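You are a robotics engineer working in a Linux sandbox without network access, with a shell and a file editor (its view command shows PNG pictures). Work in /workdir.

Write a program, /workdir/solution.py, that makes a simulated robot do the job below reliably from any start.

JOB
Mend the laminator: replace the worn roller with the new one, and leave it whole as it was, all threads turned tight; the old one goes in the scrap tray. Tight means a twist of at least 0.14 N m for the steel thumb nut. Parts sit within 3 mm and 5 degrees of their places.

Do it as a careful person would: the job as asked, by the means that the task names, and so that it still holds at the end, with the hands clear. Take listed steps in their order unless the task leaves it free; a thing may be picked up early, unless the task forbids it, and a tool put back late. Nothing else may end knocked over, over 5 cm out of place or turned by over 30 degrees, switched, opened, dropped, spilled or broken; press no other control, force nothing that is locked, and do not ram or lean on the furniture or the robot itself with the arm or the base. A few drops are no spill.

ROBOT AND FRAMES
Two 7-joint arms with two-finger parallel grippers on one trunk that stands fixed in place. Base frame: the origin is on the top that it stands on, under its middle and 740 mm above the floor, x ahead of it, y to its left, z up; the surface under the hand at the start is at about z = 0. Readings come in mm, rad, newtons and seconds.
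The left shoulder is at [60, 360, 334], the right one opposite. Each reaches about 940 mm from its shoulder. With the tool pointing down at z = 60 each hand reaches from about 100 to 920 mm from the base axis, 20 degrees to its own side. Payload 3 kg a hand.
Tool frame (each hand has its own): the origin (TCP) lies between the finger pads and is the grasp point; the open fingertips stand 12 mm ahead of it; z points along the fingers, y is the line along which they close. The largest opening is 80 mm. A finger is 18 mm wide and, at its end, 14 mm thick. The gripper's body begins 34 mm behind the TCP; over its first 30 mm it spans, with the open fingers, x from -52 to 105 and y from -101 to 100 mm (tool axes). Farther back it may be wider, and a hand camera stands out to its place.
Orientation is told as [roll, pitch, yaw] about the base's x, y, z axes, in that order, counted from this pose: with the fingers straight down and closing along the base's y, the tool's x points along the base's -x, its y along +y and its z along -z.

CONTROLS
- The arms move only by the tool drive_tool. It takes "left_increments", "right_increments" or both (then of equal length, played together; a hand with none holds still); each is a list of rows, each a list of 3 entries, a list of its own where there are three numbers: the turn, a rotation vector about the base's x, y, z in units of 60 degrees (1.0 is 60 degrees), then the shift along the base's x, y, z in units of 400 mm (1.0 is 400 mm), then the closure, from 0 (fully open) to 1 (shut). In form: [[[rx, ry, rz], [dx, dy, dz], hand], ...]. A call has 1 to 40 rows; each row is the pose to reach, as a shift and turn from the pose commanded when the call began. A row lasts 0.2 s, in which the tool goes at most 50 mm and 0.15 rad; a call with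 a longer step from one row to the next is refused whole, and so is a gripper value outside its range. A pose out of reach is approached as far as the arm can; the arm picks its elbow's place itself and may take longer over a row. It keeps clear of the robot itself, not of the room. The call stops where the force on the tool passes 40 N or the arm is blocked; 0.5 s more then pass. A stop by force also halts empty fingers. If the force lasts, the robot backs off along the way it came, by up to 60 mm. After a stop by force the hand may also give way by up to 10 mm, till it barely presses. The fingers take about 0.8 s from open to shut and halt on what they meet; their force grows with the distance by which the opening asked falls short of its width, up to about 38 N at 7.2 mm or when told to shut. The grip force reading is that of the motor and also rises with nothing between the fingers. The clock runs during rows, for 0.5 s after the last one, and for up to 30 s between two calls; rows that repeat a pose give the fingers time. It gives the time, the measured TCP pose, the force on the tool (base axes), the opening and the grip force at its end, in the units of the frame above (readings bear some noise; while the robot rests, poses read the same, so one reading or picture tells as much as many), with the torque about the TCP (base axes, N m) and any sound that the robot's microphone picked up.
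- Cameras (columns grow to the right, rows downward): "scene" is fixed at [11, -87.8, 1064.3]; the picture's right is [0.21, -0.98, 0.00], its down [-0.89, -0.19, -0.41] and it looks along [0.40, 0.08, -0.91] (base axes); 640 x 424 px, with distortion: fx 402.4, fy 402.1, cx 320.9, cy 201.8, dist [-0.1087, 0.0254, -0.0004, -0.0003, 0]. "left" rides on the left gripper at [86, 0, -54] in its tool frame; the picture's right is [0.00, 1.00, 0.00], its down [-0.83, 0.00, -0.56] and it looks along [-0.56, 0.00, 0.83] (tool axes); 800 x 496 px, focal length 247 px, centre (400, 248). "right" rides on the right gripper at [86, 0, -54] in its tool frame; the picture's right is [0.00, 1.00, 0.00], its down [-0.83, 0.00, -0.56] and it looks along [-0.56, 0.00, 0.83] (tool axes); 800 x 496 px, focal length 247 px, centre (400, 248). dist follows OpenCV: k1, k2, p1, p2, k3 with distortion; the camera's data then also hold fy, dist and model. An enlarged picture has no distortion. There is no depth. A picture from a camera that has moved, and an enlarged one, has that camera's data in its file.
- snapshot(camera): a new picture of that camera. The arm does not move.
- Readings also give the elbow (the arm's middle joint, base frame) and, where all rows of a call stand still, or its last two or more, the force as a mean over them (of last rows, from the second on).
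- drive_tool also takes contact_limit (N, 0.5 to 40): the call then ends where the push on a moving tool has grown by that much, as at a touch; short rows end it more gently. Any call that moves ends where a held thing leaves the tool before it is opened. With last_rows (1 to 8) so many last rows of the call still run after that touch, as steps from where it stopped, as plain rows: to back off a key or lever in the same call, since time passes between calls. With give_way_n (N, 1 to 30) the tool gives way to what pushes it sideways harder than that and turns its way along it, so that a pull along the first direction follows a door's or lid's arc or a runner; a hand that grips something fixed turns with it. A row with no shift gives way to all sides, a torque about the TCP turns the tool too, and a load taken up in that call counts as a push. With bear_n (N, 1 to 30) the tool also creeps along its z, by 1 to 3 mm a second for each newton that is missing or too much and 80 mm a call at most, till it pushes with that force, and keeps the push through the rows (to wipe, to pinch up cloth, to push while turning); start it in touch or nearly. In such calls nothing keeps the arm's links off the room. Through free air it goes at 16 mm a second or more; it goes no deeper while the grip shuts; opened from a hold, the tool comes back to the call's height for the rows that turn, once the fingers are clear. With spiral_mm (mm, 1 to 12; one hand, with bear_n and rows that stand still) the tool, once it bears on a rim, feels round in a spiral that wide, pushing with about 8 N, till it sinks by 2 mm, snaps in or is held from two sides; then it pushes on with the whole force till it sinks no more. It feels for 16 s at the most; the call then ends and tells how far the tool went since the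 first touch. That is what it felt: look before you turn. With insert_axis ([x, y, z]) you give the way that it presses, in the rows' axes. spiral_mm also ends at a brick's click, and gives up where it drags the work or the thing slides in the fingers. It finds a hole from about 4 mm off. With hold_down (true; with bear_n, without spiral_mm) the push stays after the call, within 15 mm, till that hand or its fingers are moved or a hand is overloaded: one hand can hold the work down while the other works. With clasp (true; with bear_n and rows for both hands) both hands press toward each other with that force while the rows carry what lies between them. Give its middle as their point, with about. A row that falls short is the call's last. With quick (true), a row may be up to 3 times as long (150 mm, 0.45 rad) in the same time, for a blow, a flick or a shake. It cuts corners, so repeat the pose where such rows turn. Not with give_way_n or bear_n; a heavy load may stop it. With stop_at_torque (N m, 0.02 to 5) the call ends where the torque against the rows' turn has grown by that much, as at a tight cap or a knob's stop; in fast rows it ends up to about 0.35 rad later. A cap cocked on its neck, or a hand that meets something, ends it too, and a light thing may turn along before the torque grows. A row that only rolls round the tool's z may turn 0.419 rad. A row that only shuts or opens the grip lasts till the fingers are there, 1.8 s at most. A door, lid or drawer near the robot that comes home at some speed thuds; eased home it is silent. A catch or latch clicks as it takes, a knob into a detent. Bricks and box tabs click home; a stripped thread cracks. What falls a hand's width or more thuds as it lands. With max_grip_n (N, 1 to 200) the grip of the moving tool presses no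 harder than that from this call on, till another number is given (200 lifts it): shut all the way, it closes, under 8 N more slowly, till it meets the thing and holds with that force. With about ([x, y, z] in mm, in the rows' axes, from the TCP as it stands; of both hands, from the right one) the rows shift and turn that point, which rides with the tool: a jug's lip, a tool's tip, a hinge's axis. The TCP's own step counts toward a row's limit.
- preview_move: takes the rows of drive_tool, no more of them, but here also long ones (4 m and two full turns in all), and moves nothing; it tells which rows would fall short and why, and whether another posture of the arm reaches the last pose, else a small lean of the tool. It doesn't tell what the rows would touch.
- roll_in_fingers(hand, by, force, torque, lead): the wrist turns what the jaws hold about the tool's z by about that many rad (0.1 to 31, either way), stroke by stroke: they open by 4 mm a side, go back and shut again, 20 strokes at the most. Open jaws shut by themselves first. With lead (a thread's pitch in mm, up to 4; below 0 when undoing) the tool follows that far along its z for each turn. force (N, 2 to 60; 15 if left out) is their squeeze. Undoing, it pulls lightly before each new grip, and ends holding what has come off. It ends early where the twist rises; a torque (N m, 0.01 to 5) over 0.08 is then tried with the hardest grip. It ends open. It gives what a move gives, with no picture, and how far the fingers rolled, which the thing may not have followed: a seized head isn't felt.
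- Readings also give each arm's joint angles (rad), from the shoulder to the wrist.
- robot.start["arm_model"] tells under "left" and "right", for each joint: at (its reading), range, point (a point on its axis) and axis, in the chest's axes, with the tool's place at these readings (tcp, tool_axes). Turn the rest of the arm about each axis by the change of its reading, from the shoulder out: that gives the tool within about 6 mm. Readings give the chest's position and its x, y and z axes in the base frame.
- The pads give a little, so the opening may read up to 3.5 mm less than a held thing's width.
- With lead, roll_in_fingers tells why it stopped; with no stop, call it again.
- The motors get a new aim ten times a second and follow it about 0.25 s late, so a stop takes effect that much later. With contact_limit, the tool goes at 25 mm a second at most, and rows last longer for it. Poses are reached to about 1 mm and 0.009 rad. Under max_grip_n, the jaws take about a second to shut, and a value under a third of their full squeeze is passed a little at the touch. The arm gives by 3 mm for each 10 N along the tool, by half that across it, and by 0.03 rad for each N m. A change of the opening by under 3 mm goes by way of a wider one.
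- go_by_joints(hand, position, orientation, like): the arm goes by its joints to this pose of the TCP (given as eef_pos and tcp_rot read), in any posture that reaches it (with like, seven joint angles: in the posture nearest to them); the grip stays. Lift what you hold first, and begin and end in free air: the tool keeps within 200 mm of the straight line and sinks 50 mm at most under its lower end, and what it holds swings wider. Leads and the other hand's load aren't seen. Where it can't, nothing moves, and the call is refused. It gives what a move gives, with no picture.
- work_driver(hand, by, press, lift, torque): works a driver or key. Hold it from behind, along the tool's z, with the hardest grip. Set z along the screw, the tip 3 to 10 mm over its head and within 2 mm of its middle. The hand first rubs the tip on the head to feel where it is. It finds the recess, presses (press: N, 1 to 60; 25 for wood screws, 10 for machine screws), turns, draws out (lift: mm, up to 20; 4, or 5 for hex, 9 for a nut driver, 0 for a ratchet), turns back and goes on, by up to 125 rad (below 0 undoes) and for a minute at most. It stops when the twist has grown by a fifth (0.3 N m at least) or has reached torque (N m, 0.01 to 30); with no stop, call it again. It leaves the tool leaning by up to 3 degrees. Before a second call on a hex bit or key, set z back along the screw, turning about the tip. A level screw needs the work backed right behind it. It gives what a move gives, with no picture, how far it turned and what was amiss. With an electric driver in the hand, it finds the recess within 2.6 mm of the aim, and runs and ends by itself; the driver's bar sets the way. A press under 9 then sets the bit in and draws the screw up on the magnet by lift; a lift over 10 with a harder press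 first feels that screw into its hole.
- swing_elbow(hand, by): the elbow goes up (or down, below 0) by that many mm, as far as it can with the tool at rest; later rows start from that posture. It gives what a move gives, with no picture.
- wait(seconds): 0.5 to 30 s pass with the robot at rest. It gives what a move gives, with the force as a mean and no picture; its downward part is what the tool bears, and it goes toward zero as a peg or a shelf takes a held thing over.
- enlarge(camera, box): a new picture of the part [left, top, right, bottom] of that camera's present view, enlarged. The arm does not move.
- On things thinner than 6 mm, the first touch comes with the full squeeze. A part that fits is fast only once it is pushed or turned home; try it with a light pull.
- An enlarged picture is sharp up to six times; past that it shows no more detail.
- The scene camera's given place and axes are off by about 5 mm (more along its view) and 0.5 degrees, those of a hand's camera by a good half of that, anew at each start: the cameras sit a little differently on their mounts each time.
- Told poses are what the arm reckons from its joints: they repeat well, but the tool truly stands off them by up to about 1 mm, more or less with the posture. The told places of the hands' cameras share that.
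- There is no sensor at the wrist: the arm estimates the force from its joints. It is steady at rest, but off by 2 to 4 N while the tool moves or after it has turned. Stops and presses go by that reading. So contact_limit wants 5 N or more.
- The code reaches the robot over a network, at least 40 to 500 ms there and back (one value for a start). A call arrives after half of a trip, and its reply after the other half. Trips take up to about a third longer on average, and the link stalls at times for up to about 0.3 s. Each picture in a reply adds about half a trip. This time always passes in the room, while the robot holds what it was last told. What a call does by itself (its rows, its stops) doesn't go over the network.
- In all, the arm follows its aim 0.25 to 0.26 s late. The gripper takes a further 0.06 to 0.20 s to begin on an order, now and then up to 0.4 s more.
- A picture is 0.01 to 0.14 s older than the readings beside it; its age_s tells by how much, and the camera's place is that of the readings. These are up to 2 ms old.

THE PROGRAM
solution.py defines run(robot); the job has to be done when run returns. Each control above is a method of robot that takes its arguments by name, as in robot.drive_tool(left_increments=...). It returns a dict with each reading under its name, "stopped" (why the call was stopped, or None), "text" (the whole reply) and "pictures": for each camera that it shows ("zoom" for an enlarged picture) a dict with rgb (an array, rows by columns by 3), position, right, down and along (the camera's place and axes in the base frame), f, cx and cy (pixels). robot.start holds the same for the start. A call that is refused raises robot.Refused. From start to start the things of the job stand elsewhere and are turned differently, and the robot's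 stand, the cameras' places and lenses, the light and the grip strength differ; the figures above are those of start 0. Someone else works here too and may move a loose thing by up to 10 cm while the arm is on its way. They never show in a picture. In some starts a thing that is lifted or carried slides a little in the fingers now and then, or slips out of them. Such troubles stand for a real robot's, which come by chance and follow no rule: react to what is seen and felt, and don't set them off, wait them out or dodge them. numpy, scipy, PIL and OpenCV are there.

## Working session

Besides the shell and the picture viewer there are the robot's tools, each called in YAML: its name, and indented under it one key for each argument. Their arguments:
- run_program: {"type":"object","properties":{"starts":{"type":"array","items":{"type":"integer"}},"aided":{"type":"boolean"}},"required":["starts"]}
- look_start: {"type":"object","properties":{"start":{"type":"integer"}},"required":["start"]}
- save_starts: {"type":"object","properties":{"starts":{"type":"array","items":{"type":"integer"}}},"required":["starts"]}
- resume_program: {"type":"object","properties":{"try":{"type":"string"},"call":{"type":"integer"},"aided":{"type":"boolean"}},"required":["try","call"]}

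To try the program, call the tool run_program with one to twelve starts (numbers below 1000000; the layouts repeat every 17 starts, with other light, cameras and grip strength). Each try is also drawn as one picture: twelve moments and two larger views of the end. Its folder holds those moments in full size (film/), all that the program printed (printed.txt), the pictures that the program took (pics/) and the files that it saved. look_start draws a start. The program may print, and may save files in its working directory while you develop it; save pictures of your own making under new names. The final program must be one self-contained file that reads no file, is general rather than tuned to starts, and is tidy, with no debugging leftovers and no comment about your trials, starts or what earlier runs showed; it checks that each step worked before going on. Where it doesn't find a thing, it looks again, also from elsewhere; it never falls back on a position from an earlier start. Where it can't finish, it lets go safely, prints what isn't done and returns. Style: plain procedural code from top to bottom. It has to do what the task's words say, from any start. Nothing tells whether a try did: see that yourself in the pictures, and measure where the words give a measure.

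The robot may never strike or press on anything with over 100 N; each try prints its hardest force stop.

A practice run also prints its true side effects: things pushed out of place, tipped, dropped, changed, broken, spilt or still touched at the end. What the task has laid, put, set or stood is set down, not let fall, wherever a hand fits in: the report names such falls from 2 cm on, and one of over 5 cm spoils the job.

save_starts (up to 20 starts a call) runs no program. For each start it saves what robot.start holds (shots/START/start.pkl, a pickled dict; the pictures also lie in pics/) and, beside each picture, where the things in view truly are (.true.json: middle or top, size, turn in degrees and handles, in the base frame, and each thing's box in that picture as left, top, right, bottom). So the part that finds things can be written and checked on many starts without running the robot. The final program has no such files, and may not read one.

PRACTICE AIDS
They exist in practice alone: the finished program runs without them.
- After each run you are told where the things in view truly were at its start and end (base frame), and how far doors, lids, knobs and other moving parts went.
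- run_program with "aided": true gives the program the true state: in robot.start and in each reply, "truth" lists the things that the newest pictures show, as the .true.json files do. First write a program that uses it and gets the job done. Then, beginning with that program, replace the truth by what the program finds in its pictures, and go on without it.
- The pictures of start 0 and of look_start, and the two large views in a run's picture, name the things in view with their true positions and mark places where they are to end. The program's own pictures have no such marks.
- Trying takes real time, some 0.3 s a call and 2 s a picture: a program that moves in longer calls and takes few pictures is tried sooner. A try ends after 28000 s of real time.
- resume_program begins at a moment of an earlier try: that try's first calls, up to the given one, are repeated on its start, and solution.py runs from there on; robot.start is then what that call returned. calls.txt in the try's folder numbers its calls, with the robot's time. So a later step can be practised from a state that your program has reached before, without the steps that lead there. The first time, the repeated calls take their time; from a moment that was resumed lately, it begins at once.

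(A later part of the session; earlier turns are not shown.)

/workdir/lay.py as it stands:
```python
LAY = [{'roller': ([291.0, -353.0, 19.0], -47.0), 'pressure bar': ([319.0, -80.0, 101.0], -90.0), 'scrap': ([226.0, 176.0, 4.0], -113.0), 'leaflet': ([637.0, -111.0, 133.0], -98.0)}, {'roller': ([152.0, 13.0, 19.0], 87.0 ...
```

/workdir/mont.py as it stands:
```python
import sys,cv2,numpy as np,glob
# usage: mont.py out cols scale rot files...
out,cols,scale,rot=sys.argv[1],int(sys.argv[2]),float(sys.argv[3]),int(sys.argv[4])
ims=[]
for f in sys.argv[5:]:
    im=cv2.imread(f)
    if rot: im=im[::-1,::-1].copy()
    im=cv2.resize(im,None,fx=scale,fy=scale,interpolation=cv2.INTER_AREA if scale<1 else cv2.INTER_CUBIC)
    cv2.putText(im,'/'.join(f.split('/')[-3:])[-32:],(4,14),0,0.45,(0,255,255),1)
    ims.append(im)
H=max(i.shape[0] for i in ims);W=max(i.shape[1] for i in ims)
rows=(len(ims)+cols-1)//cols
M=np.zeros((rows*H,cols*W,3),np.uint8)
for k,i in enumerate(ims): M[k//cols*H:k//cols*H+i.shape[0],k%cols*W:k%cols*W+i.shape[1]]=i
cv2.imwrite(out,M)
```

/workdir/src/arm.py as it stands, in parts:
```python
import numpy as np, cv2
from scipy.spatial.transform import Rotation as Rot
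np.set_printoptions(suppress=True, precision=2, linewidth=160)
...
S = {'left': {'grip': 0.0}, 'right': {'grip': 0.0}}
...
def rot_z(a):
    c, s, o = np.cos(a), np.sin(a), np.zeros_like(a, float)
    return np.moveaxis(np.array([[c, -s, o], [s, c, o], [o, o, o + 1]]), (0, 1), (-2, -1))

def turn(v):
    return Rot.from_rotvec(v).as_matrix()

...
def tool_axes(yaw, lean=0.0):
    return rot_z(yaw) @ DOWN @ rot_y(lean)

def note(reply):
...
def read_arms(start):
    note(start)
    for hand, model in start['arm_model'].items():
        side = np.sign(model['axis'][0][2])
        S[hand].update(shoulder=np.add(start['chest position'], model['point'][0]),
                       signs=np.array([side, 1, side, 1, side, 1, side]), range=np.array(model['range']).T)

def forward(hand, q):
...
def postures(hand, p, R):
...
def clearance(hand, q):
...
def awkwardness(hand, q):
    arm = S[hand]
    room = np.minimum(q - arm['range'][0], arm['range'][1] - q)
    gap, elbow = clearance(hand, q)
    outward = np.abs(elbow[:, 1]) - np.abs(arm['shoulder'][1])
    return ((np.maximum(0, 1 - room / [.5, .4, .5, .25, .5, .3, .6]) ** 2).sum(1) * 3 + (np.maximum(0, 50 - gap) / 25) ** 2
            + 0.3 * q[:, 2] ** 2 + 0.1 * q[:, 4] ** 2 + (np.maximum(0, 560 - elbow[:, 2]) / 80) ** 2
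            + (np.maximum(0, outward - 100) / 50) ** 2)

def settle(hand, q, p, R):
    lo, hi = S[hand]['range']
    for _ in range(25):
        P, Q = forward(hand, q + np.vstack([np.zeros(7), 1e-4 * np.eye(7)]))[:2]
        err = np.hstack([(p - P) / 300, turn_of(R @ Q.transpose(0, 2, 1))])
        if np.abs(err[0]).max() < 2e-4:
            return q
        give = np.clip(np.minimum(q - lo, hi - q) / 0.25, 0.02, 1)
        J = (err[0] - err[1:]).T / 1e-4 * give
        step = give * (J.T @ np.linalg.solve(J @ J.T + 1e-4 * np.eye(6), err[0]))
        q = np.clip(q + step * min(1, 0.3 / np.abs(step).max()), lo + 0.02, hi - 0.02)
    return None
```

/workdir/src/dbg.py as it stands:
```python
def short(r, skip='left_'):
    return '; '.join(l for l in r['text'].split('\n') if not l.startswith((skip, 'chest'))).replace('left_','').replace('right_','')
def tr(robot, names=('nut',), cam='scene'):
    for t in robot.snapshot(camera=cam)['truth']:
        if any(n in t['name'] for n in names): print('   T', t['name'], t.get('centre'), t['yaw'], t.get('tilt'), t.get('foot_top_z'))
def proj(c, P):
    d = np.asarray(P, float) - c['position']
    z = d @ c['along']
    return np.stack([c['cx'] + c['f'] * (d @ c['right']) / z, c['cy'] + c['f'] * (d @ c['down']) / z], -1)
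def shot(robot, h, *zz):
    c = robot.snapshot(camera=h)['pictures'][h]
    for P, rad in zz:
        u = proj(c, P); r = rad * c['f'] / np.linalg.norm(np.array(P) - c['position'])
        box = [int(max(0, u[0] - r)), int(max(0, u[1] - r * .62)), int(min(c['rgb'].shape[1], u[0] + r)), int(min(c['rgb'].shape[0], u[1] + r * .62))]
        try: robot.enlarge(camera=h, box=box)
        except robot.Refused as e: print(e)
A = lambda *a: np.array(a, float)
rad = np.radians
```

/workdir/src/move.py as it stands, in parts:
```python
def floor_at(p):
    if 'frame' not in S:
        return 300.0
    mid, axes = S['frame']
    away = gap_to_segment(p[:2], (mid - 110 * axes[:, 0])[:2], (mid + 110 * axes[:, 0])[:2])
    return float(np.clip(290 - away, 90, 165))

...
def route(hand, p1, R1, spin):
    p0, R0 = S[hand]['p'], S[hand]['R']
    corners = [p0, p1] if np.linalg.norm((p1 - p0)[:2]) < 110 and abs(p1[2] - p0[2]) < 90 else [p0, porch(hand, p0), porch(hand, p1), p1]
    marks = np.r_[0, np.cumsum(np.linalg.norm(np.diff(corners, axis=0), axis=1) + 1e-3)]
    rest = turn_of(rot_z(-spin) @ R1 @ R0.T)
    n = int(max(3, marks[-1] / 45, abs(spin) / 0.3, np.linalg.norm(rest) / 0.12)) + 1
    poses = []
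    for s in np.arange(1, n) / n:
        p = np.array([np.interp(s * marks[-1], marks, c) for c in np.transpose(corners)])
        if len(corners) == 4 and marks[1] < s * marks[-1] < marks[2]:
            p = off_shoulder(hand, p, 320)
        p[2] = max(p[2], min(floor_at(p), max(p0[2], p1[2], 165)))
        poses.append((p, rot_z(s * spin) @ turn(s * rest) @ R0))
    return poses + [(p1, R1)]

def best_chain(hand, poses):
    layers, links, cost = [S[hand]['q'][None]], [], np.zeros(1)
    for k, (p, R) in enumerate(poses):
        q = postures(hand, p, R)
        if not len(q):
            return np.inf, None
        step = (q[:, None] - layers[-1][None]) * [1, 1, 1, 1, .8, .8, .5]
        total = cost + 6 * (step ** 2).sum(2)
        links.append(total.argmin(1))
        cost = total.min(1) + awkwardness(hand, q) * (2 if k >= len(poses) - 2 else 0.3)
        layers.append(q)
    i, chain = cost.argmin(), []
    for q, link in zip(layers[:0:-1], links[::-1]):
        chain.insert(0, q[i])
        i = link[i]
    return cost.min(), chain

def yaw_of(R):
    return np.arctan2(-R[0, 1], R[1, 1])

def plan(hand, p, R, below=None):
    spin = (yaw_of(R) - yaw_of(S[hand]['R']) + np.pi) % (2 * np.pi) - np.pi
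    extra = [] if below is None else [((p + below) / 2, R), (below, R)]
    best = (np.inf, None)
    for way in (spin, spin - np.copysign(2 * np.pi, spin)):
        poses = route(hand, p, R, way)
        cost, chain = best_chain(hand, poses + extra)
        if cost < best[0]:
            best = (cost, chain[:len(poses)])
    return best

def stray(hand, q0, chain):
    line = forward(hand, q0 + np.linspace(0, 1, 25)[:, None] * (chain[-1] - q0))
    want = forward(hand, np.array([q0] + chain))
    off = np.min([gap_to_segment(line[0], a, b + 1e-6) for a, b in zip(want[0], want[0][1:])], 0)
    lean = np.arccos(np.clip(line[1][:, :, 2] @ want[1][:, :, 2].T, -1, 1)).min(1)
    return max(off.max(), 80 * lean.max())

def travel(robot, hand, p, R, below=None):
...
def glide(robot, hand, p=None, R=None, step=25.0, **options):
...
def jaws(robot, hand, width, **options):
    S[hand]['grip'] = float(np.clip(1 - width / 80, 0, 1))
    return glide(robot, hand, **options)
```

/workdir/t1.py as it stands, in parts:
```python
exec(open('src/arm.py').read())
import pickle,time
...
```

```bash
cd /workdir; R=$(ls -d runs/* | tail -1); echo $R; cut -c1-260 $R/printed.txt
```

```text
runs/008_start0
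travel left [400. 420. 600.] 0 cost 3.6 16
   hop 4 [504.48 113.7  407.1 ] err [-0.08 -0.   -0.1 ] [ 0.59 -0.16 -0.08  2.06 -0.01  1.25  0.52] dq 0.04 stray 13 None 1.9
   hop 3 [380.   115.51 408.24] err [-0.3  -0.31 -0.04] [ 0.61 -0.49  0.04  2.37  0.02  1.27  0.64] dq 0.02 stray 6 None 3.3
   hop 4 [380.   258.36 498.2 ] err [ 0.3   0.04 -0.3 ] [ 0.32 -0.69 -0.01  2.28 -0.01  1.55  0.32] dq 0.01 stray 10 None 4.6
   hop 4 [380.   401.21 588.17] err [-0.2   0.39 -0.07] [ 0.14 -0.66 -0.16  2.01 -0.1   1.78 -0.  ] dq 0.01 stray 9 None 5.9
   hop 1 [400. 420. 600.] err [ 0.1 -0.3  0.7] [ 0.14 -0.58 -0.2   1.92 -0.11  1.79 -0.04] dq 0.01 stray 0 None 6.8
9 [(np.float64(48.85283070465952), 0), (np.float64(46.082533210230835), 180)]
travel right [ 228. -471.   90.] -40 cost 46.1 14
   hop 3 [ 381.07 -368.8   410.1 ] err [-0.77  0.3  -0.3 ] [-0.4  -0.78  0.29  2.53  0.2   1.41 -0.08] dq 0.02 stray 11 None 8.5
   hop 4 [ 366.21 -452.71  256.49] err [ 0.09 -0.29 -0.29] [-1.05 -0.78  0.77  2.79  0.57  1.12 -0.41] dq 0.04 stray 13 None 10.5
   hop 4 [ 330.45 -531.    101.93] err [-0.25 -0.2  -0.23] [-1.87 -0.49  1.54  2.84  0.91  0.66 -0.65] dq 0.06 stray 10 None 12.6
   hop 2 [ 264.79 -495.27   90.  ] err [ 0.01  0.47 -0.5 ] [-1.58 -0.5   1.35  3.04  1.03  0.63 -0.61] dq 0.04 stray 8 None 13.8
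   hop 1 [ 228. -471.   90.] err [-0.1  0.   0.5] [-1.66  0.38  1.26  2.77  2.43 -0.5  -2.17] dq 0.05 stray 65 None 16.6
glide right [ 228. -471.   22.] -> [ 227.6 -471.    21.1] rot [ 0.17 -0.07 -0.13] F [ 1.3  0.9 -2.2] w 79.9 [-1.13  0.46  0.78  2.82  1.99 -0.3  -1.67] None [] 18.2
glide right [ 228. -471.   90.] -> [ 228.3 -470.5   90.2] rot [ 0.09 -0.07 -0.12] F [ 0.1  1.8 -4.3] w 79.9 [-1.68  0.39  1.28  2.78  2.4  -0.5  -2.14] None [] 20.1
travel right [319. -80. 170.] 90 cost 32.5 13
   hop 1 [ 265.69 -495.01   90.2 ] err [0.11 0.11 0.1 ] [-1.6  -0.54  1.4   3.03  1.04  0.67 -0.73] dq 0.01 stray 67 None 23.2
   hop 2 [ 334.39 -524.58   92.87] err [ 0.21  0.28 -0.27] [-1.92 -0.47  1.63  2.83  0.85  0.62 -0.93] dq 0.02 stray 7 None 24.5
   hop 6 [ 357.39 -242.21  165.  ] err [-0.29  0.21  0.6 ] [-0.56 -0.58  1.11  2.85  0.64  0.83 -0.93] dq 0.05 stray 12 None 27.6
   hop 2 [ 320.65 -168.06  165.  ] err [-0.15  0.46  0.2 ] [-0.22 -0.5   1.02  2.85  0.52  0.77 -0.93] dq 0.04 stray 2 None 28.9
   hop 2 [319. -80. 170.] err [ 0.4  0.6 -0.4] [-0.07 -0.25  0.97  2.7   0.18  0.7  -0.85] dq 0.03 stray 3 None 30.2
12 [(np.float64(33.27515092868338), 0), (np.float64(36.38675222240566), 180)]
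travel right [ 212. -525.   90.] 18 cost 33.3 14
   hop 2 [ 313.81 -165.34  165.  ] err [ 0.09  0.04 -0.3 ] [ 0.12 -0.38  0.65  2.89  0.22  0.69 -0.85] dq 0.01 stray 5 None 31.7
   hop 6 [ 366.86 -450.5   115.81] err [-0.36 -0.4  -0.01] [ 0.04 -0.16 -0.35  2.92 -0.43  0.46 -0.77] dq 0.01 stray 12 None 34.1
   hop 4 [ 271.99 -590.04   90.  ] err [-0.39 -0.36 -0.7 ] [ 0.24 -0.11 -1.16  2.92 -0.72  0.37 -0.73] dq 0.03 stray 5 None 36.3
   REFUSED it found no way there; nothing moved [ 242.   -557.52   90.  ] [ 0.21 -0.34 -1.26  3.   -1.09  0.53 -0.41] from [ 0.27 -0.11 -1.19  2.92 -0.74  0.37 -0.71] 0.5687985309876114
   hop 1 [ 212. -525.   90.] err [ 96.6 -71.5   0.7] [ 0.49  0.49 -1.41  2.78 -2.3  -0.48  1.12] dq 0.82 stray 30 stopped (right hand): the arm was blocked (arm near the robot's body); the commanded pose is now the measured one 38.7
glide right [ 212. -525.   22.] -> [ 211.  -525.3   22.1] rot [ 0.13 -0.02  0.03] F [-1.1  0.6 -1.1] w 79.9 [-1.19  0.22  0.09  2.95 -1.58  0.16  0.16] None [] 43.3
glide right [ 212. -525.   90.] -> [ 211.8 -525.    41.7] rot [0.09 0.09 0.03] F [-0.4 -0.3 -0.1] w 79.9 [-1.33  0.09  0.24  3.03 -1.31  0.17 -0.09] None ["row 2 (row 2: the arm would meet the robot's body; short by 8.0 mm and 0.0 rad)"] 44.5
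travel right [319. -80. 170.] 90 cost 25.8 14
   hop 1 [ 242.22 -558.03   90.  ] err [ 0.08 -0.17  0.2 ] [-0.11 -0.21 -0.87  3.03 -0.85  0.4  -0.57] dq 0.02 stray 26 None 47.5
   hop 1 [ 272.65 -591.06   90.  ] err [0.35 0.16 0.2 ] [-0.03 -0.07 -0.86  2.93 -0.61  0.35 -0.81] dq 0.07 stray 1 None 48.7
   hop 5 [ 378.24 -392.68   94.32] err [ 0.06  0.88 -0.62] [ 0.6  -0.07 -0.74  2.91 -0.46  0.39 -0.65] dq 0.02 stray 4 None 50.5
   hop 2 [ 369.55 -279.36  165.  ] err [ 0.15 -0.34 -0.4 ] [ 0.79 -0.37 -0.57  2.88 -0.47  0.72 -0.49] dq 0.01 stray 7 None 51.8
   hop 3 [ 313.83 -165.37  165.  ] err [-0.53  0.27 -0.1 ] [ 1.04 -0.34 -0.41  2.88 -0.35  0.71 -0.45] dq 0.03 stray 1 None 53.0
   hop 2 [319. -80. 170.] err [-0.4  0.5  0.3] [ 1.29 -0.16 -0.46  2.7  -0.25  0.71 -0.53] dq 0.05 stray 4 None 54.2
10 [(np.float64(47.287440212399886), 0), (np.float64(47.97797237108535), 180)]
travel right [ 291.   -353.    124.61] -47 cost 47.3 13
   hop 4 [ 343.35 -189.11  165.  ] err [0.45 0.51 0.  ] [ 1.07 -0.41 -0.63  2.95 -0.7   0.54 -1.69] dq 0.01 stray 12 None 56.7
   hop 4 [ 373.74 -297.6   165.  ] err [-0.14  0.5   0.5 ] [ 0.95 -0.62 -1.05  2.98 -0.86  0.57 -3.25] dq 0.00 stray 9 None 59.6
   hop 1 [ 378.05 -325.72  141.99] err [0.05 0.02 0.21] [ 0.96  0.24 -1.11  2.52 -2.46 -0.57 -1.85] dq 0.02 stray 91 None 62.6
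   hop 2 [ 347.91 -351.25  126.18] err [ 0.39  0.25 -0.28] [ 0.56  0.21 -0.78  2.55 -2.6  -0.56 -2.41] dq 0.04 stray 14 None 64.2
   hop 2 [ 291.   -353.    124.61] err [-0.1   0.1   0.19] [ 0.41  0.11 -0.55  2.66 -2.85 -0.52 -2.73] dq 0.11 stray 4 None 65.5
glide right [ 291. -353.   22.] -> [ 290.9 -353.1   21.6] rot [-0.08 -0.08 -0.21] F [-0.1  0.2  1.1] w 79.9 [-0.01  0.41 -0.27  2.68 -2.34 -0.26 -3.38] None [] 67.5
glide right [ 291.   -353.    124.61] -> [ 291.3 -353.   124.8] rot [0.04 0.04 0.07] F [-1.  -0.7  0.7] w 79.9 [ 0.5   0.11 -0.65  2.66 -2.83 -0.53 -2.76] None [] 69.8
travel right [319. -80. 170.] 90 cost 38.2 13
   hop 3 [ 376.46 -350.39  124.8 ] err [-0.26  0.49 -0.4 ] [ 0.6   0.27 -0.82  2.5  -2.49 -0.57 -2.21] dq 0.02 stray 5 None 71.4
   hop 1 [ 378.05 -325.71  142.  ] err [ 0.25 -0.19  0.4 ] [ 0.95  0.24 -1.1   2.53 -2.46 -0.57 -1.85] dq 0.01 stray 2 None 72.8
   hop 1 [ 373.75 -297.66  165.  ] err [-0.15  0.06  0.3 ] [ 0.95 -0.62 -1.05  2.98 -0.86  0.57 -3.25] dq 0.01 stray 91 None 75.8
   hop 4 [ 343.58 -189.38  165.  ] err [-0.08  0.28  0.  ] [ 1.07 -0.41 -0.63  2.95 -0.7   0.54 -1.69] dq 0.03 stray 9 None 78.7
   hop 4 [319. -80. 170.] err [-0.2  0.6  0. ] [ 1.29 -0.16 -0.46  2.7  -0.25  0.71 -0.53] dq 0.12 stray 10 None 81.1
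4 [(np.float64(61.734793675209005), 0), (np.float64(40.53078131903248), 180)]
travel right [ 113. -184.   90.] 121 cost 40.5 8
   hop 4 [174.8 -57.2 145.8] err [-0.7  0.3  0.5] [ 2.   -0.33 -0.86  2.86 -0.55  0.69 -0.2 ] dq 0.08 stray 11 None 83.2
   hop 1 [147.92 -68.18 118.92] err [ 0.18 -0.32  0.08] [ 2.19 -0.31 -1.03  2.91 -0.66  0.61 -0.12] dq 0.08 stray 1 None 84.3
   hop 1 [ 136.28 -106.79  107.28] err [0.32 0.49 0.12] [ 2.22 -0.47 -1.17  3.   -0.95  0.67 -0.  ] dq 0.07 stray 3 None 85.5
   hop 1 [ 124.64 -145.39   95.64] err [-0.34  0.49  0.36] [ 2.52  0.47 -1.36  2.74 -2.38 -0.53  1.56] dq 0.04 stray 61 None 88.4
   hop 1 [ 113. -184.   90.] err [0.  0.5 0.2] [ 2.59  0.33 -1.38  2.83 -2.56 -0.39  1.68] dq 0.00 stray 1 None 89.5
glide right [ 113. -184.   22.] -> [ 113.  -184.3   21.3] rot [-0.15 -0.09 -0.11] F [-3.7 -1.3  3.2] w 79.9 [ 1.77  0.36 -0.66  2.86 -2.19 -0.13  1.22] None [] 91.1
glide right [ 113. -184.   90.] -> [ 113.1 -184.6   90.8] rot [0.26 0.35 0.1 ] F [-2.4  0.3  4.1] w 79.9 [ 2.61  0.34 -1.43  2.85 -2.51 -0.4   1.6 ] None [] 93.0
travel right [319. -80. 170.] 90 cost 29.7 8
   hop 1 [ 124.8  -146.01   95.8 ] err [ 0.1  -0.19  0.  ] [ 2.53  0.48 -1.38  2.74 -2.35 -0.53  1.52] dq 0.02 stray 1 None 94.2
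   hop 1 [ 136.5  -107.41  107.5 ] err [ 0.   -0.09 -0.1 ] [ 2.22 -0.48 -1.18  3.01 -0.96  0.68 -0.  ] dq 0.06 stray 60 None 97.2
   hop 1 [148.2  -68.82 119.2 ] err [ 0.2   0.32 -0.4 ] [ 2.19 -0.32 -1.04  2.91 -0.67  0.61 -0.12] dq 0.05 stray 1 None 98.3
   hop 2 [210.86 -63.   165.  ] err [0.34 0.3  0.2 ] [ 1.81 -0.36 -0.75  2.83 -0.49  0.75 -0.28] dq 0.06 stray 9 None 99.9
   hop 3 [319. -80. 170.] err [ 0.2 -0.3  0. ] [ 1.29 -0.16 -0.46  2.7  -0.25  0.71 -0.53] dq 0.04 stray 7 None 101.5
glide right [319.7 -80.3 170. ] -> [319.8 -79.7 170.2] rot [ 0.06 -0.06  0.12] F [-0.7  0.1  1.9] w 79.9 [ 1.25 -0.16 -0.42  2.7  -0.24  0.71 -0.54] None [] 102.3
glide right [320.3 -79.7 170.2] -> [319.8 -79.7 170.2] rot [ 0.06 -0.06  0.12] F [-0.8 -0.3  1.9] w 79.9 [ 1.25 -0.16 -0.42  2.7  -0.24  0.71 -0.54] None [] 103.2
glide right [320.3 -79.7 170.2] -> [319.8 -79.7 170.2] rot [ 0.06 -0.06 -0.39] F [-1.3  1.   2.4] w 79.9 [ 1.25 -0.16 -0.42  2.7  -0.24  0.71 -0.53] None [] 104.0
glide right [319.3 -79.7 170.2] -> [319.8 -79.7 170.1] rot [ 0.06 -0.06  0.12] F [-1.1  1.7  3. ] w 79.9 [ 1.25 -0.16 -0.42  2.7  -0.24  0.71 -0.54] None [] 104.9
glide right [319.3 -79.7 170.1] -> [319.8 -79.7 170.1] rot [ 0.06 -0.06  0.12] F [-1.   1.5  3.4] w 79.9 [ 1.25 -0.16 -0.42  2.7  -0.24  0.71 -0.54] None [] 105.7
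glide right [319.3 -79.7 170.1] -> [318.9 -80.1 170.1] rot [ 0.06 -0.06  0.12] F [-0.3  1.3  3.5] w 79.9 [ 1.25 -0.16 -0.42  2.7  -0.24  0.71 -0.54] None [] 106.5
glide right [318.9 -79.1 170.1] -> [318.7 -79.2 169.7] rot [-0.06  0.45 -0.47] F [-0.6  0.   3.2] w 79.9 [ 1.26 -0.16 -0.42  2.69 -0.23  0.72 -0.54] None [] 107.3
glide right [318.7 -80.2 169.7] -> [318.9 -79.8 170.2] rot [-0.34 -0.23  0.15] F [-1.1 -0.5  3. ] w 79.9 [ 1.25 -0.16 -0.41  2.69 -0.25  0.72 -0.53] None [] 108.1
glide right [318.9 -79.8 171.2] -> [318.8 -80.  171.3] rot [ 0.11 -0.06  0.12] F [-0.5 -0.9  2.5] w 79.9 [ 1.25 -0.17 -0.42  2.7  -0.24  0.72 -0.54] None [] 109.0
glide right [318.8 -80.  170.3] -> [318.9 -80.1 170. ] rot [ 0.06 -0.06  0.12] F [-1.9 -0.2  3.9] w 79.9 [ 1.25 -0.16 -0.42  2.7  -0.24  0.71 -0.54] None [] 109.8
glide right [318.9 -80.1 170. ] -> [318.9 -80.  170.1] rot [ 0.11 -0.06  0.12] F [-1.8 -0.3  4.2] w 79.9 [ 1.25 -0.16 -0.42  2.7  -0.24  0.71 -0.54] None [] 110.6
glide right [318.9 -80.  170.1] -> [318.9 -80.1 170. ] rot [-0.06  0.4  -0.4 ] F [-1.6 -0.3  4. ] w 79.9 [ 1.25 -0.16 -0.42  2.69 -0.23  0.72 -0.54] None [] 111.4
```

```bash
cd /workdir; python3 - <<'EOF'
s=open('src/move.py').read()
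a=s.index('def best_chain'); b=s.index('def yaw_of')
s=s[:a]+'''def choices(hand, p, R, free):
    out = (p - S[hand]['shoulder']) * [1, 1, 0]
    reach = np.linalg.norm(out)
    found, costs = [], []
    for lean in (0.0, -0.15, -0.3, 0.15, 0.3, 0.45) if free and reach < 430 else (0.0,):
        q = postures(hand, p + [0, 0, 70 * abs(lean)], turn(lean * np.cross(out / reach, [0, 0, 1])) @ R)
        if len(q):
            found.append(q)
            costs.append(awkwardness(hand, q) + 12 * lean ** 2)
    if not found:
        return np.zeros((0, 7)), np.zeros(0)
    q, cost = np.concatenate(found), np.concatenate(costs)
    keep = cost < cost.min() + 25
    return q[keep], cost[keep]

def best_chain(hand, poses, fixed):
    layers, links, cost = [S[hand]['q'][None]], [], np.zeros(1)
    weight = np.array([1, 1, 1, 1, .8, .8, .5])
    for k, (p, R) in enumerate(poses):
        free = k < len(poses) - fixed
        q, awkward = choices(hand, p, R, free)
        if not len(q):
            return np.inf, None
        step = cdist(q * weight, layers[-1] * weight, 'sqeuclidean')
        total = cost + 4 * step + 12 * step ** 2
        links.append(total.argmin(1))
        cost = total.min(1) + awkward * (0.3 if free else 1.5)
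        layers.append(q)
    i, chain = cost.argmin(), []
    for q, link in zip(layers[:0:-1], links[::-1]):
        chain.insert(0, q[i])
        i = link[i]
    return cost.min(), chain

'''+s[b:]
s=s.replace("best_chain(hand, poses + extra)","best_chain(hand, poses + extra, 1 + len(extra))")
s=s.replace("n = int(max(3, marks[-1] / 45,","n = int(max(3 if len(corners) == 2 else 9, marks[-1] / 40,")
open('src/move.py','w').write(s)
s=open('src/arm.py').read()
s=s.replace("from scipy.spatial.transform","from scipy.spatial.distance import cdist\nfrom scipy.spatial.transform")
s=s.replace("(np.maximum(0, 1 - room / [.5, .4, .5, .25, .5, .3, .6]) ** 2).sum(1) * 3","np.maximum(0, 1 - room / [.5, .4, .5, .25, .5, .3, .6]) ** 2 @ [4, 4, 4, 14, 4, 4, 4]")
s=s[:s.index('def settle')]
open('src/arm.py','w').write(s)
EOF
cat > t2.py <<'EOF'
for f in ('arm','move','dbg'): exec(open(f'src/{f}.py').read())
import pickle,time
from lay import LAY
def sim(hand,p,R,below=None,tag=''):
    t=time.time()
    c,ch=plan(hand,p,R,below)
    if ch is None: print(tag,'NONE'); return
    qs=np.array([S[hand]['q']]+ch)
    st=max(stray(hand,a,[b]) for a,b in zip(qs,qs[1:]))
    P,Q,_,_=forward(hand,qs)
    print(f'   {tag} {hand} cost {c:.0f} n {len(ch)} stray {st:.0f} maxdq {np.abs(np.diff(qs,axis=0)).max():.2f} j4 {qs[:,3].max():.2f} gap {clearance(hand,qs)[0].min():.0f} lean {np.degrees(np.arccos(-Q[:,2,2].max())):.0f} end {qs[-1]} {time.time()-t:.1f}s')
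    S[hand].update(q=qs[-1],p=P[-1],R=Q[-1])
for s in (0,1,2,3,4,9,10,12,14):
    L=LAY[s]
    d=pickle.load(open(f'shots/{s}/start.pkl','rb')); read_arms(d)
    mid=A(*L['pressure bar'][0])*[1,1,0]; S['frame']=(mid,rot_z(rad(90)))
    print(s)
    for tag,(p,yaw),z,ln in (('worn',(mid,90),78,.14),('tray',L['scrap'],30,.14),('new',L['roller'],22,.14),('ins',(mid,90),78,.14)):
        p=A(p[0],p[1],z); hov=A(p[0],p[1],max(floor_at(p),z+60))
        o=[(plan('right',hov,tool_axes(rad(yaw+f),ln),p)[0],f) for f in (0,180)]
        sim('right',hov,tool_axes(rad(yaw+min(o)[1]),ln),p,tag)
EOF
python3 t2.py
```

```text
0
   worn right cost 3 n 13 stray 1 maxdq 0.14 j4 2.78 gap 107 lean 8 end [ 1.31 -0.15 -0.47  2.7  -0.25  0.7  -0.53] 0.3s
   tray right cost 2 n 10 stray 6 maxdq 0.22 j4 2.70 gap 54 lean 8 end [ 1.58  0.44 -0.32  2.07  0.21  0.81 -0.04] 0.2s
   new right cost 46 n 18 stray 8 maxdq 0.68 j4 3.00 gap 54 lean 34 end [ 0.56 -0.05 -0.27  2.79  2.74 -0.36  1.48] 0.3s
   ins right cost 29 n 19 stray 10 maxdq 0.64 j4 3.02 gap 52 lean 25 end [ 1.31 -0.15 -0.47  2.7  -0.25  0.7  -0.53] 0.4s
1
   worn right cost 15 n 16 stray 4 maxdq 0.44 j4 2.52 gap 133 lean 8 end [-0.31  0.4   1.27  2.44 -0.6   0.54 -3.29] 0.1s
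   tray right cost 34 n 13 stray 2 maxdq 0.32 j4 2.44 gap -10 lean 8 end [ 1.19  0.66  0.14  1.56 -0.06  1.06  0.28] 0.0s
   new right cost 41 n 10 stray 1 maxdq 0.18 j4 2.62 gap -10 lean 8 end [-0.27  0.57  1.49  2.62 -0.86  0.84  0.44] 0.1s
   ins right cost 4 n 10 stray 1 maxdq 0.14 j4 2.62 gap 11 lean 8 end [ 0.16  0.28  0.88  2.28 -0.39  0.84 -0.24] 0.2s
2
   worn right cost 2 n 13 stray 1 maxdq 0.15 j4 2.68 gap 126 lean 8 end [ 1.35 -0.04 -0.43  2.58 -0.15  0.71 -0.53] 0.3s
   tray right cost 2 n 10 stray 1 maxdq 0.24 j4 2.58 gap 84 lean 8 end [ 1.42  0.33 -0.22  2.08  0.25  0.84  0.76] 0.1s
   new right cost 29 n 10 stray 3 maxdq 0.33 j4 2.84 gap 27 lean 8 end [ 0.09 -0.71  1.39  2.84  0.94  0.89 -0.89] 0.2s
   ins right cost 3 n 10 stray 1 maxdq 0.17 j4 2.84 gap 27 lean 8 end [ 0.36 -0.04  0.57  2.58 -0.1   0.71 -0.57] 0.4s
3
   worn right cost 3 n 12 stray 6 maxdq 0.27 j4 2.82 gap 99 lean 15 end [ 0.74 -0.24  0.02  2.82 -0.16  0.66 -0.69] 0.3s
   tray right cost 2 n 10 stray 6 maxdq 0.24 j4 2.82 gap 74 lean 8 end [ 1.03  0.41  0.28  2.22 -0.36  0.66 -0.57] 0.2s
   new right cost 50 n 17 stray 3 maxdq 0.37 j4 3.00 gap 37 lean 8 end [-1.15 -1.08  1.37  3.    1.2   1.22 -0.65] 0.4s
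   ins right cost 9 n 10 stray 7 maxdq 0.27 j4 3.00 gap 37 lean 17 end [ 0.18 -0.29  0.63  2.82  0.12  0.66 -0.89] 0.3s
4
   worn right cost 33 n 11 stray 6 maxdq 0.25 j4 2.95 gap 51 lean 14 end [-0.23 -1.06  1.28  2.95  1.03  1.13 -1.53] 0.3s
   tray right cost 6 n 10 stray 2 maxdq 0.23 j4 2.95 gap 51 lean 8 end [ 0.74  0.4   0.6   2.31 -0.41  0.68  0.12] 0.3s
   new right cost 95 n 13 stray 8 maxdq 0.62 j4 3.01 gap 13 lean 31 end [ 0.24 -0.28  0.59  3.   -2.41 -0.44 -1.97] 0.2s
   ins right cost 33 n 10 stray 6 maxdq 0.36 j4 3.00 gap 16 lean 16 end [ 0.13 -0.05  0.41  2.63 -2.85 -0.51 -1.29] 0.3s
9
   worn right cost 25 n 11 stray 2 maxdq 0.20 j4 2.93 gap 54 lean 8 end [-0.5  -1.04  1.31  2.93  1.05  1.08 -1.77] 0.3s
   tray right cost 5 n 10 stray 2 maxdq 0.20 j4 2.93 gap 54 lean 8 end [ 0.67  0.19  0.48  2.51 -0.3   0.6  -0.37] 0.4s
   new right cost 61 n 19 stray 8 maxdq 0.68 j4 3.04 gap 35 lean 25 end [ 0.05 -0.23 -0.41  2.92  2.7  -0.32  0.76] 0.4s
   ins right cost 39 n 12 stray 7 maxdq 0.45 j4 2.92 gap 35 lean 25 end [ 2.01 -0.37 -1.47  2.58  2.68 -0.58 -0.65] 0.3s
10
   worn right cost 3 n 10 stray 6 maxdq 0.29 j4 2.82 gap 99 lean 15 end [ 0.74 -0.24  0.01  2.82 -0.16  0.66 -0.69] 0.3s
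   tray right cost 2 n 10 stray 6 maxdq 0.19 j4 2.82 gap 99 lean 8 end [ 1.12  0.58 -0.13  1.86 -0.    0.82 -0.57] 0.2s
   new right cost 37 n 17 stray 12 maxdq 0.65 j4 2.89 gap 58 lean 34 end [ 0.01  0.07 -0.4   2.67 -2.82 -0.5  -2.37] 0.3s
   ins right cost 32 n 11 stray 15 maxdq 0.70 j4 3.03 gap 35 lean 33 end [ 1.01 -0.25 -0.27  2.82 -0.27  0.68 -0.61] 0.3s
12
   worn right cost 26 n 10 stray 1 maxdq 0.24 j4 2.93 gap 54 lean 8 end [-0.5  -1.04  1.31  2.93  1.05  1.08 -1.77] 0.3s
   tray right cost 6 n 10 stray 6 maxdq 0.27 j4 2.93 gap 54 lean 16 end [ 0.85 -0.06  0.31  2.7   0.07  0.64  0.12] 0.4s
   new right cost 34 n 18 stray 6 maxdq 0.48 j4 2.96 gap 46 lean 17 end [-1.41  0.23  0.9   2.75  2.42 -0.44 -3.29] 0.5s
   ins right cost 40 n 13 stray 5 maxdq 0.36 j4 2.75 gap 51 lean 19 end [-1.13  0.35  1.67  2.58  2.71 -0.57 -0.69] 0.4s
14
   worn right cost 3 n 12 stray 6 maxdq 0.29 j4 2.82 gap 99 lean 15 end [ 0.74 -0.24  0.02  2.82 -0.16  0.66 -0.69] 0.3s
   tray right cost 3 n 10 stray 2 maxdq 0.27 j4 2.82 gap 73 lean 8 end [ 0.75  0.45  0.56  2.22 -0.37  0.71  0.28] 0.3s
   new right cost 24 n 19 stray 3 maxdq 0.26 j4 2.91 gap 55 lean 8 end [-1.73 -0.94  1.6   2.91  1.34  1.07 -0.61] 0.5s
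   ins right cost 9 n 12 stray 1 maxdq 0.22 j4 2.91 gap 55 lean 8 end [-0.45 -0.81  1.37  2.75  0.9   0.96 -1.45] 0.3s
```

```bash
cd /workdir; cat src/arm.py src/move.py src/dbg.py > solution.py; cat >> solution.py <<'EOF'
def best(robot, h, p, yaws, lean, hz):
    hov = A(p[0], p[1], hz)
    o = [(plan(h, hov, tool_axes(rad(y), lean), p)[0], y) for y in yaws]
    R = tool_axes(rad(min(o)[1]), lean)
    travel(robot, h, hov, R, p)
    return R
def undo(robot, h, p, spot):
    R = best(robot, h, p, range(-180, 180, 30), 0, 170)
    jaws(robot, h, 48)
    shot(robot, h, (p, 40))
    glide(robot, h, p, R, step=15)
    for i in range(5):
        r = note(robot.roll_in_fingers(hand=h, by=-31, force=20, lead=-1.25)); print(short(r, 'right_'))
        if r['stopped']: break
    S[h]['grip'] = 1.0
    glide(robot, h, S[h]['p'] * [1,1,0] + [0,0,170], step=15)
    shot(robot, h, (S[h]['p'], 40))
    R = best(robot, h, spot, range(-180, 180, 30), 0, 110)
    glide(robot, h, spot + [0,0,8], R)
    glide(robot, h, spot - [0,0,5], R, step=1.5, contact_limit=6)
    jaws(robot, h, 48)
    glide(robot, h, spot * [1,1,0] + [0,0,60])
    shot(robot, h, (spot, 40))
    tr(robot, cam=h)
    glide(robot, h, spot * [1,1,0] + [0,0,150])
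def run(robot):
    read_arms(robot.start)
    S['frame'] = (A(319,-80,0), rot_z(rad(90)))
    travel(robot, 'right', A(400, -420, 600), tool_axes(0))
    undo(robot, 'left', A(319, 18, 123), A(190, -30, 15))
    undo(robot, 'left', A(319, -178, 123), A(190, -130, 15))
    h = 'left'
    R = best(robot, h, A(319,-80,108.5), (-90,), 0, 200)
    shot(robot, h, ([319,18,108], 35), ([319,-178,108], 35))
    glide(robot, h, A(319, -80, 108.5), R, step=15)
    jaws(robot, h, 0, max_grip_n=200)
    shot(robot, h)
    glide(robot, h, A(319, -80, 135), R, step=6)
    shot(robot, h, ([319,-178,120], 35))
    r = robot.wait(seconds=1); print(short(r, 'right_'))
    tr(robot, ['bar'], h)
    glide(robot, h, A(319, -80, 170), R, step=15)
    travel(robot, h, A(440, 200, 120), R)
    glide(robot, h, A(440, 200, 22), R)
    glide(robot, h, A(440, 200, 9), R, step=1.5, contact_limit=6)
    jaws(robot, h, 60)
    glide(robot, h, A(440, 200, 120), R)
    shot(robot, h, ([440,200,14], 140))
    tr(robot, ['bar'], h)
    travel(robot, h, A(319, -80, 200), tool_axes(0))
    shot(robot, h, ([319,-80,80], 140), ([319,18,100], 50))
    travel(robot, h, A(319, -80, 200), tool_axes(rad(-90)))
    shot(robot, h, ([319,18,100], 60), ([319,-178,100], 50))
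EOF
```

```text
(no output)
```

run_program:
  starts: [0]
  aided: true

```text
start 0: the program ran to its end; ended at 480 s after 84 calls; force stops 6, the hardest at 55 N; side effects: none; picture: runs/009_start0/film.png
truly, at the start (base frame, mm): roller middle [291.0, -353.0, 19.0], turned -47.0 degrees; pressure bar middle [319.0, -80.0, 101.0], turned -90.0 degrees; steel thumb nut middle [319.0, 18.0, 117.0], turned -90.0 degrees; steel thumb nut middle [319.0, -178.0, 117.0], turned -90.0 degrees; worn roller middle [319.0, -80.0, 75.0], turned -90.0 degrees; scrap top [226.0, 176.0, 4.0], turned -113.0 degrees; leaflet middle [637.0, -111.0, 133.0], turned -98.0 degrees
truly, at the end (base frame, mm): roller middle [291.0, -353.0, 19.0], turned -47.0 degrees; pressure bar middle [441.0, 199.0, 7.0], turned -90.0 degrees; steel thumb nut middle [189.0, -131.0, 9.0], turned 135.0 degrees; worn roller middle [319.0, -80.0, 75.0], turned -90.0 degrees; leaflet middle [637.0, -111.0, 133.0], turned -98.0 degrees; scrap tray middle [226.0, 176.0, 18.0], turned -113.0 degrees
56.4; eef_pos: [318.3, -79.9, 134.4]; tcp_rot: [0.0, -0.002, -1.574]; ft_force: [-1.0, 0.4, -1.4]; mean force: [-0.91, 0.39, -1.33]; wrist_torque: [-0.03, -0.08, -0.03]; width: 25.7; finger_force: 37.9; joint angles: [1.323, 0.229, -0.274, 2.365, 0.119, 0.557, -0.62]; elbow: [118.0, 220.9, 623.9]; stops so far: 5, the hardest at 55 N
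   T pressure bar [318.0, -80.0, 128.0] -90.0 1 [119.0, 136.0]
glide left [319. -80. 170.] -> [319.6 -80.1 170.2] rot [-0.11  0.11 -0.13] F [-0.5  1.3 -3.2] w 25.7 [ 1.32  0.15 -0.28  2.36  0.07  0.64 -0.59] None [] 457.8
travel left [440. 200. 120.] -90 cost 3.3 10
   hop 5 [356.03  88.84 165.  ] err [0.47 0.16 0.1 ] [ 1.11 -0.13 -0.39  2.72 -0.09  0.55 -0.77] dq 0.01 stray 14 None 459.7
   hop 3 [377.89 190.2  132.26] err [ 0.51  0.5  -0.06] [ 0.82 -0.08 -0.34  2.75 -0.05  0.62 -1.05] dq 0.01 stray 11 None 461.1
   hop 2 [440. 200. 120.] err [ 0.4 -0.5 -0.3] [ 0.83  0.05 -0.42  2.69  0.05  0.41 -1.21] dq 0.06 stray 8 None 462.1
glide left [440. 200.  22.] -> [438.9 200.8  22.1] rot [-0.4   0.   -0.01] F [-0.5  1.9 -0.2] w 25.7 [ 0.63  0.38 -0.15  2.62  0.42  0.15 -1.49] None [] 463.6
glide left [440. 200.   9.] -> [441.  200.1  14.2] rot [ 0.12  0.23 -0.41] F [ 2.1 -1.2 -5.2] w 25.7 [ 0.63  0.41 -0.14  2.61  0.41  0.14 -1.49] stopped in row 9 (left hand): the force on the tool passed its limit at 40 N (the readings are from after the stop); the commanded pose is now the measured one [] 465.9
glide left None -> [441.1 200.2  14.3] rot  F [ 1.43 -0.32 -2.86] w 59.8 [ 0.63  0.41 -0.14  2.61  0.41  0.14 -1.49] None [] 467.1
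glide left [440. 200. 120.] -> [440.  200.1 120.2] rot [ 0.   -0.11  0.1 ] F [ 0.8 -0.6 -3.2] w 59.8 [ 0.81  0.04 -0.41  2.69  0.04  0.41 -1.2 ] None [] 468.9
   T pressure bar [441.0, 199.0, 7.0] -90.0 0 [0.0, 14.0]
travel left [319. -80. 200.] 0 cost 6.3 10
   hop 2 [377.64 189.26 123.29] err [-0.14  0.04  0.01] [ 1.2  -0.12 -0.76  2.85 -0.22  0.39 -0.61] dq 0.05 stray 7 None 471.3
   hop 2 [362.98 121.95 165.  ] err [ 0.32 -0.15 -0.3 ] [ 1.52 -0.25 -0.92  2.76 -0.38  0.58 -0.  ] dq 0.03 stray 8 None 473.0
   hop 5 [326.33 -46.34 190.41] err [-0.53 -0.06  0.29] [ 2.21  0.11 -1.21  2.43  0.16  0.68  0.72] dq 0.08 stray 11 None 474.8
   hop 1 [319. -80. 200.] err [ 0.6 -0.3 -0.5] [ 2.11  0.17 -1.07  2.34  0.23  0.73  0.88] dq 0.05 stray 1 None 475.8
travel left [319. -80. 200.] -90 cost 1.4 6
   hop 6 [319. -80. 200.] err [-0.2 -0.  -0. ] [ 1.73  0.11 -0.69  2.34  0.1   0.72 -0.61] dq 0.00 stray 2 None 479.3
```

```bash
cd /workdir; R=$(ls -d runs/* | tail -1); echo $R; grep -v '   hop' $R/printed.txt | cut -c1-400; tail -1 $R/calls.txt; python3 mont.py v/a.png 3 0.8 1 $R/pics/*zoom.png
```

```text
runs/009_start0
travel right [ 400. -420.  600.] 0 cost 0.8 10
travel left [319.  18. 170.] -60 cost 3.0 14
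glide left None -> [319.4  18.2 170.1] rot  F [-0.86  3.08  1.37] w 48.0 [ 0.88 -0.06  0.04  2.63  0.01  0.58 -0.13] None [] 14.6
glide left [319.  18. 123.] -> [319.   17.8 122.7] rot [-0.26  0.11  0.01] F [-0.5  2.4  1.8] w 48.0 [ 0.87  0.07  0.05  2.64  0.    0.43 -0.13] None [] 16.4
clock: 89.7; eef_pos: [319.0, 18.4, 125.2]; tcp_rot: [0.007, -0.016, 0.707]; ft_force: [-2.1, 0.9, 2.4]; mean force: [-1.93, 0.68, 2.39]; wrist_torque: [-0.29, -0.25, -0.17]; width: 45.8; finger_force: 0.0; joint angles: [0.681, 0.066, 0.237, 2.632, -0.068, 0.456, 1.684]; elbow: [125.9, 280.9, 643.9]; fingers rolled: -14.329; strokes: 6
clock: 165.1; eef_pos: [319.0, 18.2, 128.1]; tcp_rot: [0.01, -0.017, 0.705]; ft_force: [-1.1, 2.0, 1.1]; mean force: [-1.4, 1.85, 0.99]; wrist_torque: [-0.43, -0.05, -0.2]; width: 44.9; finger_force: 0.1; joint angles: [0.574, 0.061, 0.342, 2.628, -0.08, 0.468, 1.693]; elbow: [125.9, 283.9, 644.9]; fingers rolled: -15.708; strokes: 6
clock: 212.2; eef_pos: [318.9, 18.1, 130.4]; tcp_rot: [0.009, -0.016, 0.702]; ft_force: [0.5, 0.2, -1.8]; wrist_torque: [-0.38, -0.1, -0.02]; width: 28.8; finger_force: 19.0; joint angles: [0.541, 0.054, 0.375, 2.63, -0.079, 0.471, 1.688]; elbow: [125.0, 286.1, 645.0]; stops so far: 1, the hardest at 40 N; stopped: the force on the tool passed its limit at 40 N (the readings are from after the sto
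glide left [318.9  18.1 170. ] -> [319.   18.1 131.6] rot  F [-2.4  1.9  0.6] w 28.6 [ 0.54  0.05  0.38  2.63 -0.07  0.47  1.68] stopped in row 2 (left hand): the force on the tool passed its limit at 40 N (the readings are from after the stop); the commanded pose is now the measured one [] 213.2
travel left [190. -30. 110.] -180 cost 3.0 13
glide left [190. -30.  23.] -> [190.3 -30.4  23.6] rot [-0.   -0.11 -0.32] F [0.2 3.3 0.9] w 0.0 [ 1.19  0.37  0.04  2.64 -0.11  0.14 -1.81] None [] 227.7
glide left [190. -30.  10.] -> [190.  -29.4  12. ] rot [-0.    0.23  0.09] F [-2.3 -1.4  1.3] w 0.0 [ 1.18  0.41  0.04  2.63 -0.12  0.11 -1.81] stopped in row 10 (left hand): the force on the tool changed by as much as was asked; the commanded pose now lies on the row's line, as far along as the tool got [] 230.3
glide left None -> [190.  -29.4  12. ] rot  F [-2.26 -1.23  1.51] w 47.5 [ 1.18  0.41  0.04  2.63 -0.12  0.11 -1.81] None [] 231.7
glide left [190. -30.  60.] -> [190.1 -30.3  59.9] rot  F [-2.7  1.  -2.4] w 47.5 [ 1.12  0.24  0.1   2.67 -0.09  0.23 -1.83] None [] 232.7
   T steel thumb nut [319.0, 18.0, 124.0] 99.0 0 [116.0, 133.0]
   T steel thumb nut [319.0, -178.0, 117.0] -90.0 0 [108.0, 125.0]
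glide left [190. -30. 150.] -> [189.4 -29.6 150. ] rot  F [-1.1 -0.5 -1.3] w 47.5 [ 1.08 -0.05  0.17  2.69  0.03  0.5  -1.91] None [] 234.7
travel left [ 319. -178.  170.] 30 cost 2.1 13
glide left None -> [ 319.2 -178.7  169.7] rot  F [-2.06 -2.9   0.2 ] w 47.5 [ 1.35  0.37 -0.23  2.03  0.12  0.76  1.56] None [] 241.9
glide left [ 319. -178.  123.] -> [ 318.6 -176.9  123. ] rot [-0.13 -0.34  0.08] F [-2.2 -1.8  2.2] w 47.5 [ 1.33  0.45 -0.21  2.05  0.14  0.65  1.55] None [] 243.7
clock: 315.8; eef_pos: [319.4, -177.7, 126.6]; tcp_rot: [0.004, -0.011, 1.241]; ft_force: [-0.9, -4.0, 1.2]; mean force: [-0.89, -3.76, 1.08]; wrist_torque: [0.16, -0.31, -0.62]; width: 45.8; finger_force: 0.1; joint angles: [1.709, 0.529, -0.604, 2.021, 0.436, 0.733, 2.075]; elbow: [76.0, 137.9, 573.0]; stops so far: 4, the hardest at 40 N; fingers rolled: -13.282; strokes: 6
clock: 389.6; eef_pos: [319.2, -177.7, 130.0]; tcp_rot: [0.005, 0.004, 1.063]; ft_force: [-2.3, -3.4, 0.9]; mean force: [-2.29, -3.56, 0.83]; wrist_torque: [0.1, -0.51, -0.63]; width: 44.9; finger_force: 0.1; joint angles: [1.349, 0.44, -0.232, 2.04, 0.166, 0.679, 2.073]; elbow: [124.1, 162.1, 586.1]; stops so far: 4, the hardest at 40 N; fingers rolled: -15.533; strokes: 6
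clock: 433.8; eef_pos: [319.8, -177.2, 137.2]; tcp_rot: [-0.002, 0.009, 1.058]; ft_force: [-3.2, -4.6, -0.9]; wrist_torque: [0.38, -0.66, -0.72]; width: 28.8; finger_force: 18.9; joint angles: [1.344, 0.422, -0.229, 2.049, 0.157, 0.681, 2.072]; elbow: [124.1, 166.1, 588.9]; stops so far: 4, the hardest at 40 N; fingers rolled: -9.425; strokes: 4; stopped: it has come off its thread and is still he
glide left [ 319.8 -177.2  170. ] -> [ 319.9 -177.4  169.7] rot  F [-2.1 -2.7  0.7] w 28.6 [ 1.4   0.37 -0.28  2.04  0.16  0.75  2.07] None [] 435.0
travel left [ 190. -130.  110.] -90 cost 1.7 10
glide left [ 190. -130.   23.] -> [ 186.7 -130.8   40.9] rot [-0.06 -0.17  0.62] F [-3.1 -1.5 -1.2] w 28.6 [ 1.35  0.45 -0.03  2.35  0.03  0.34 -0.26] stopped in row 4 (left hand): the force on the tool passed its limit at 55 N (the readings are from after the stop); the commanded pose is now the measured one [] 442.4
glide left [ 190. -130.   10.] -> [ 188.4 -130.9   39.8] rot [-0.11 -0.23  0.79] F [-1.4  1.  -0.9] w 28.6 [ 1.34  0.46 -0.02  2.35  0.03  0.34 -0.26] stopped in row 3 (left hand): the force on the tool changed by as much as was asked; the commanded pose now lies on the row's line, as far along as the tool got [] 443.7
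glide left None -> [ 188.4 -130.7   39.8] rot  F [-0.93  1.57 -1.05] w 47.5 [ 1.34  0.46 -0.02  2.35  0.03  0.33 -0.26] None [] 444.7
glide left [ 190. -130.   60.] -> [ 189.9 -129.9   60.5] rot  F [ 0.1  0.3 -0.3] w 47.5 [ 1.34  0.4  -0.02  2.36  0.02  0.38 -0.27] None [] 445.5
   T steel thumb nut [319.0, 18.0, 124.0] 99.0 0 [116.0, 133.0]
   T steel thumb nut [189.0, -131.0, 9.0] 135.0 0 [0.0, 17.0]
glide left [ 190. -130.  150.] -> [ 189.9 -130.4  149.9] rot  F [ 0.3  1.7 -0.3] w 47.5 [ 1.33  0.18 -0.01  2.38  0.    0.58 -0.25] None [] 447.4
travel left [319. -80. 200.] -90 cost 1.5 10
glide left [319.  -80.  108.5] -> [319.2 -79.7 108.1] rot [ 0.46  0.11 -0.18] F [-2.   2.1  1.4] w 47.5 [ 1.32  0.3  -0.27  2.36  0.15  0.51 -0.64] None [] 451.4
glide left None -> [319.1 -79.6 107.9] rot  F [-1.76  1.47  0.92] w 25.7 [ 1.32  0.3  -0.26  2.36  0.15  0.51 -0.64] None [] 452.7
glide left [319. -80. 135.] -> [318.2 -79.9 134.5] rot [-0.11  0.   -0.13] F [-0.6  0.5 -1.4] w 25.7 [ 1.32  0.23 -0.27  2.37  0.12  0.56 -0.62] None [] 454.5
clock: 456.4; eef_pos: [318.3, -79.9, 134.4]; tcp_rot: [0.0, -0.002, -1.574]; ft_force: [-1.0, 0.4, -1.4]; mean force: [-0.91, 0.39, -1.33]; wrist_torque: [-0.03, -0.08, -0.03]; width: 25.7; finger_force: 37.9; joint angles: [1.323, 0.229, -0.274, 2.365, 0.119, 0.557, -0.62]; elbow: [118.0, 220.9, 623.9]; stops so far: 5, the hardest at 55 N
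   T pressure bar [318.0, -80.0, 128.0] -90.0 1 [119.0, 136.0]
glide left [319. -80. 170.] -> [319.6 -80.1 170.2] rot [-0.11  0.11 -0.13] F [-0.5  1.3 -3.2] w 25.7 [ 1.32  0.15 -0.28  2.36  0.07  0.64 -0.59] None [] 457.8
travel left [440. 200. 120.] -90 cost 3.3 10
glide left [440. 200.  22.] -> [438.9 200.8  22.1] rot [-0.4   0.   -0.01] F [-0.5  1.9 -0.2] w 25.7 [ 0.63  0.38 -0.15  2.62  0.42  0.15 -1.49] None [] 463.6
glide left [440. 200.   9.] -> [441.  200.1  14.2] rot [ 0.12  0.23 -0.41] F [ 2.1 -1.2 -5.2] w 25.7 [ 0.63  0.41 -0.14  2.61  0.41  0.14 -1.49] stopped in row 9 (left hand): the force on the tool passed its limit at 40 N (the readings are from after the stop); the commanded pose is now the measured one [] 465.9
glide left None -> [441.1 200.2  14.3] rot  F [ 1.43 -0.32 -2.86] w 59.8 [ 0.63  0.41 -0.14  2.61  0.41  0.14 -1.49] None [] 467.1
glide left [440. 200. 120.] -> [440.  200.1 120.2] rot [ 0.   -0.11  0.1 ] F [ 0.8 -0.6 -3.2] w 59.8 [ 0.81  0.04 -0.41  2.69  0.04  0.41 -1.2 ] None [] 468.9
   T pressure bar [441.0, 199.0, 7.0] -90.0 0 [0.0, 14.0]
travel left [319. -80. 200.] 0 cost 6.3 10
travel left [319. -80. 200.] -90 cost 1.4 6
84 479.7 s enlarge
```

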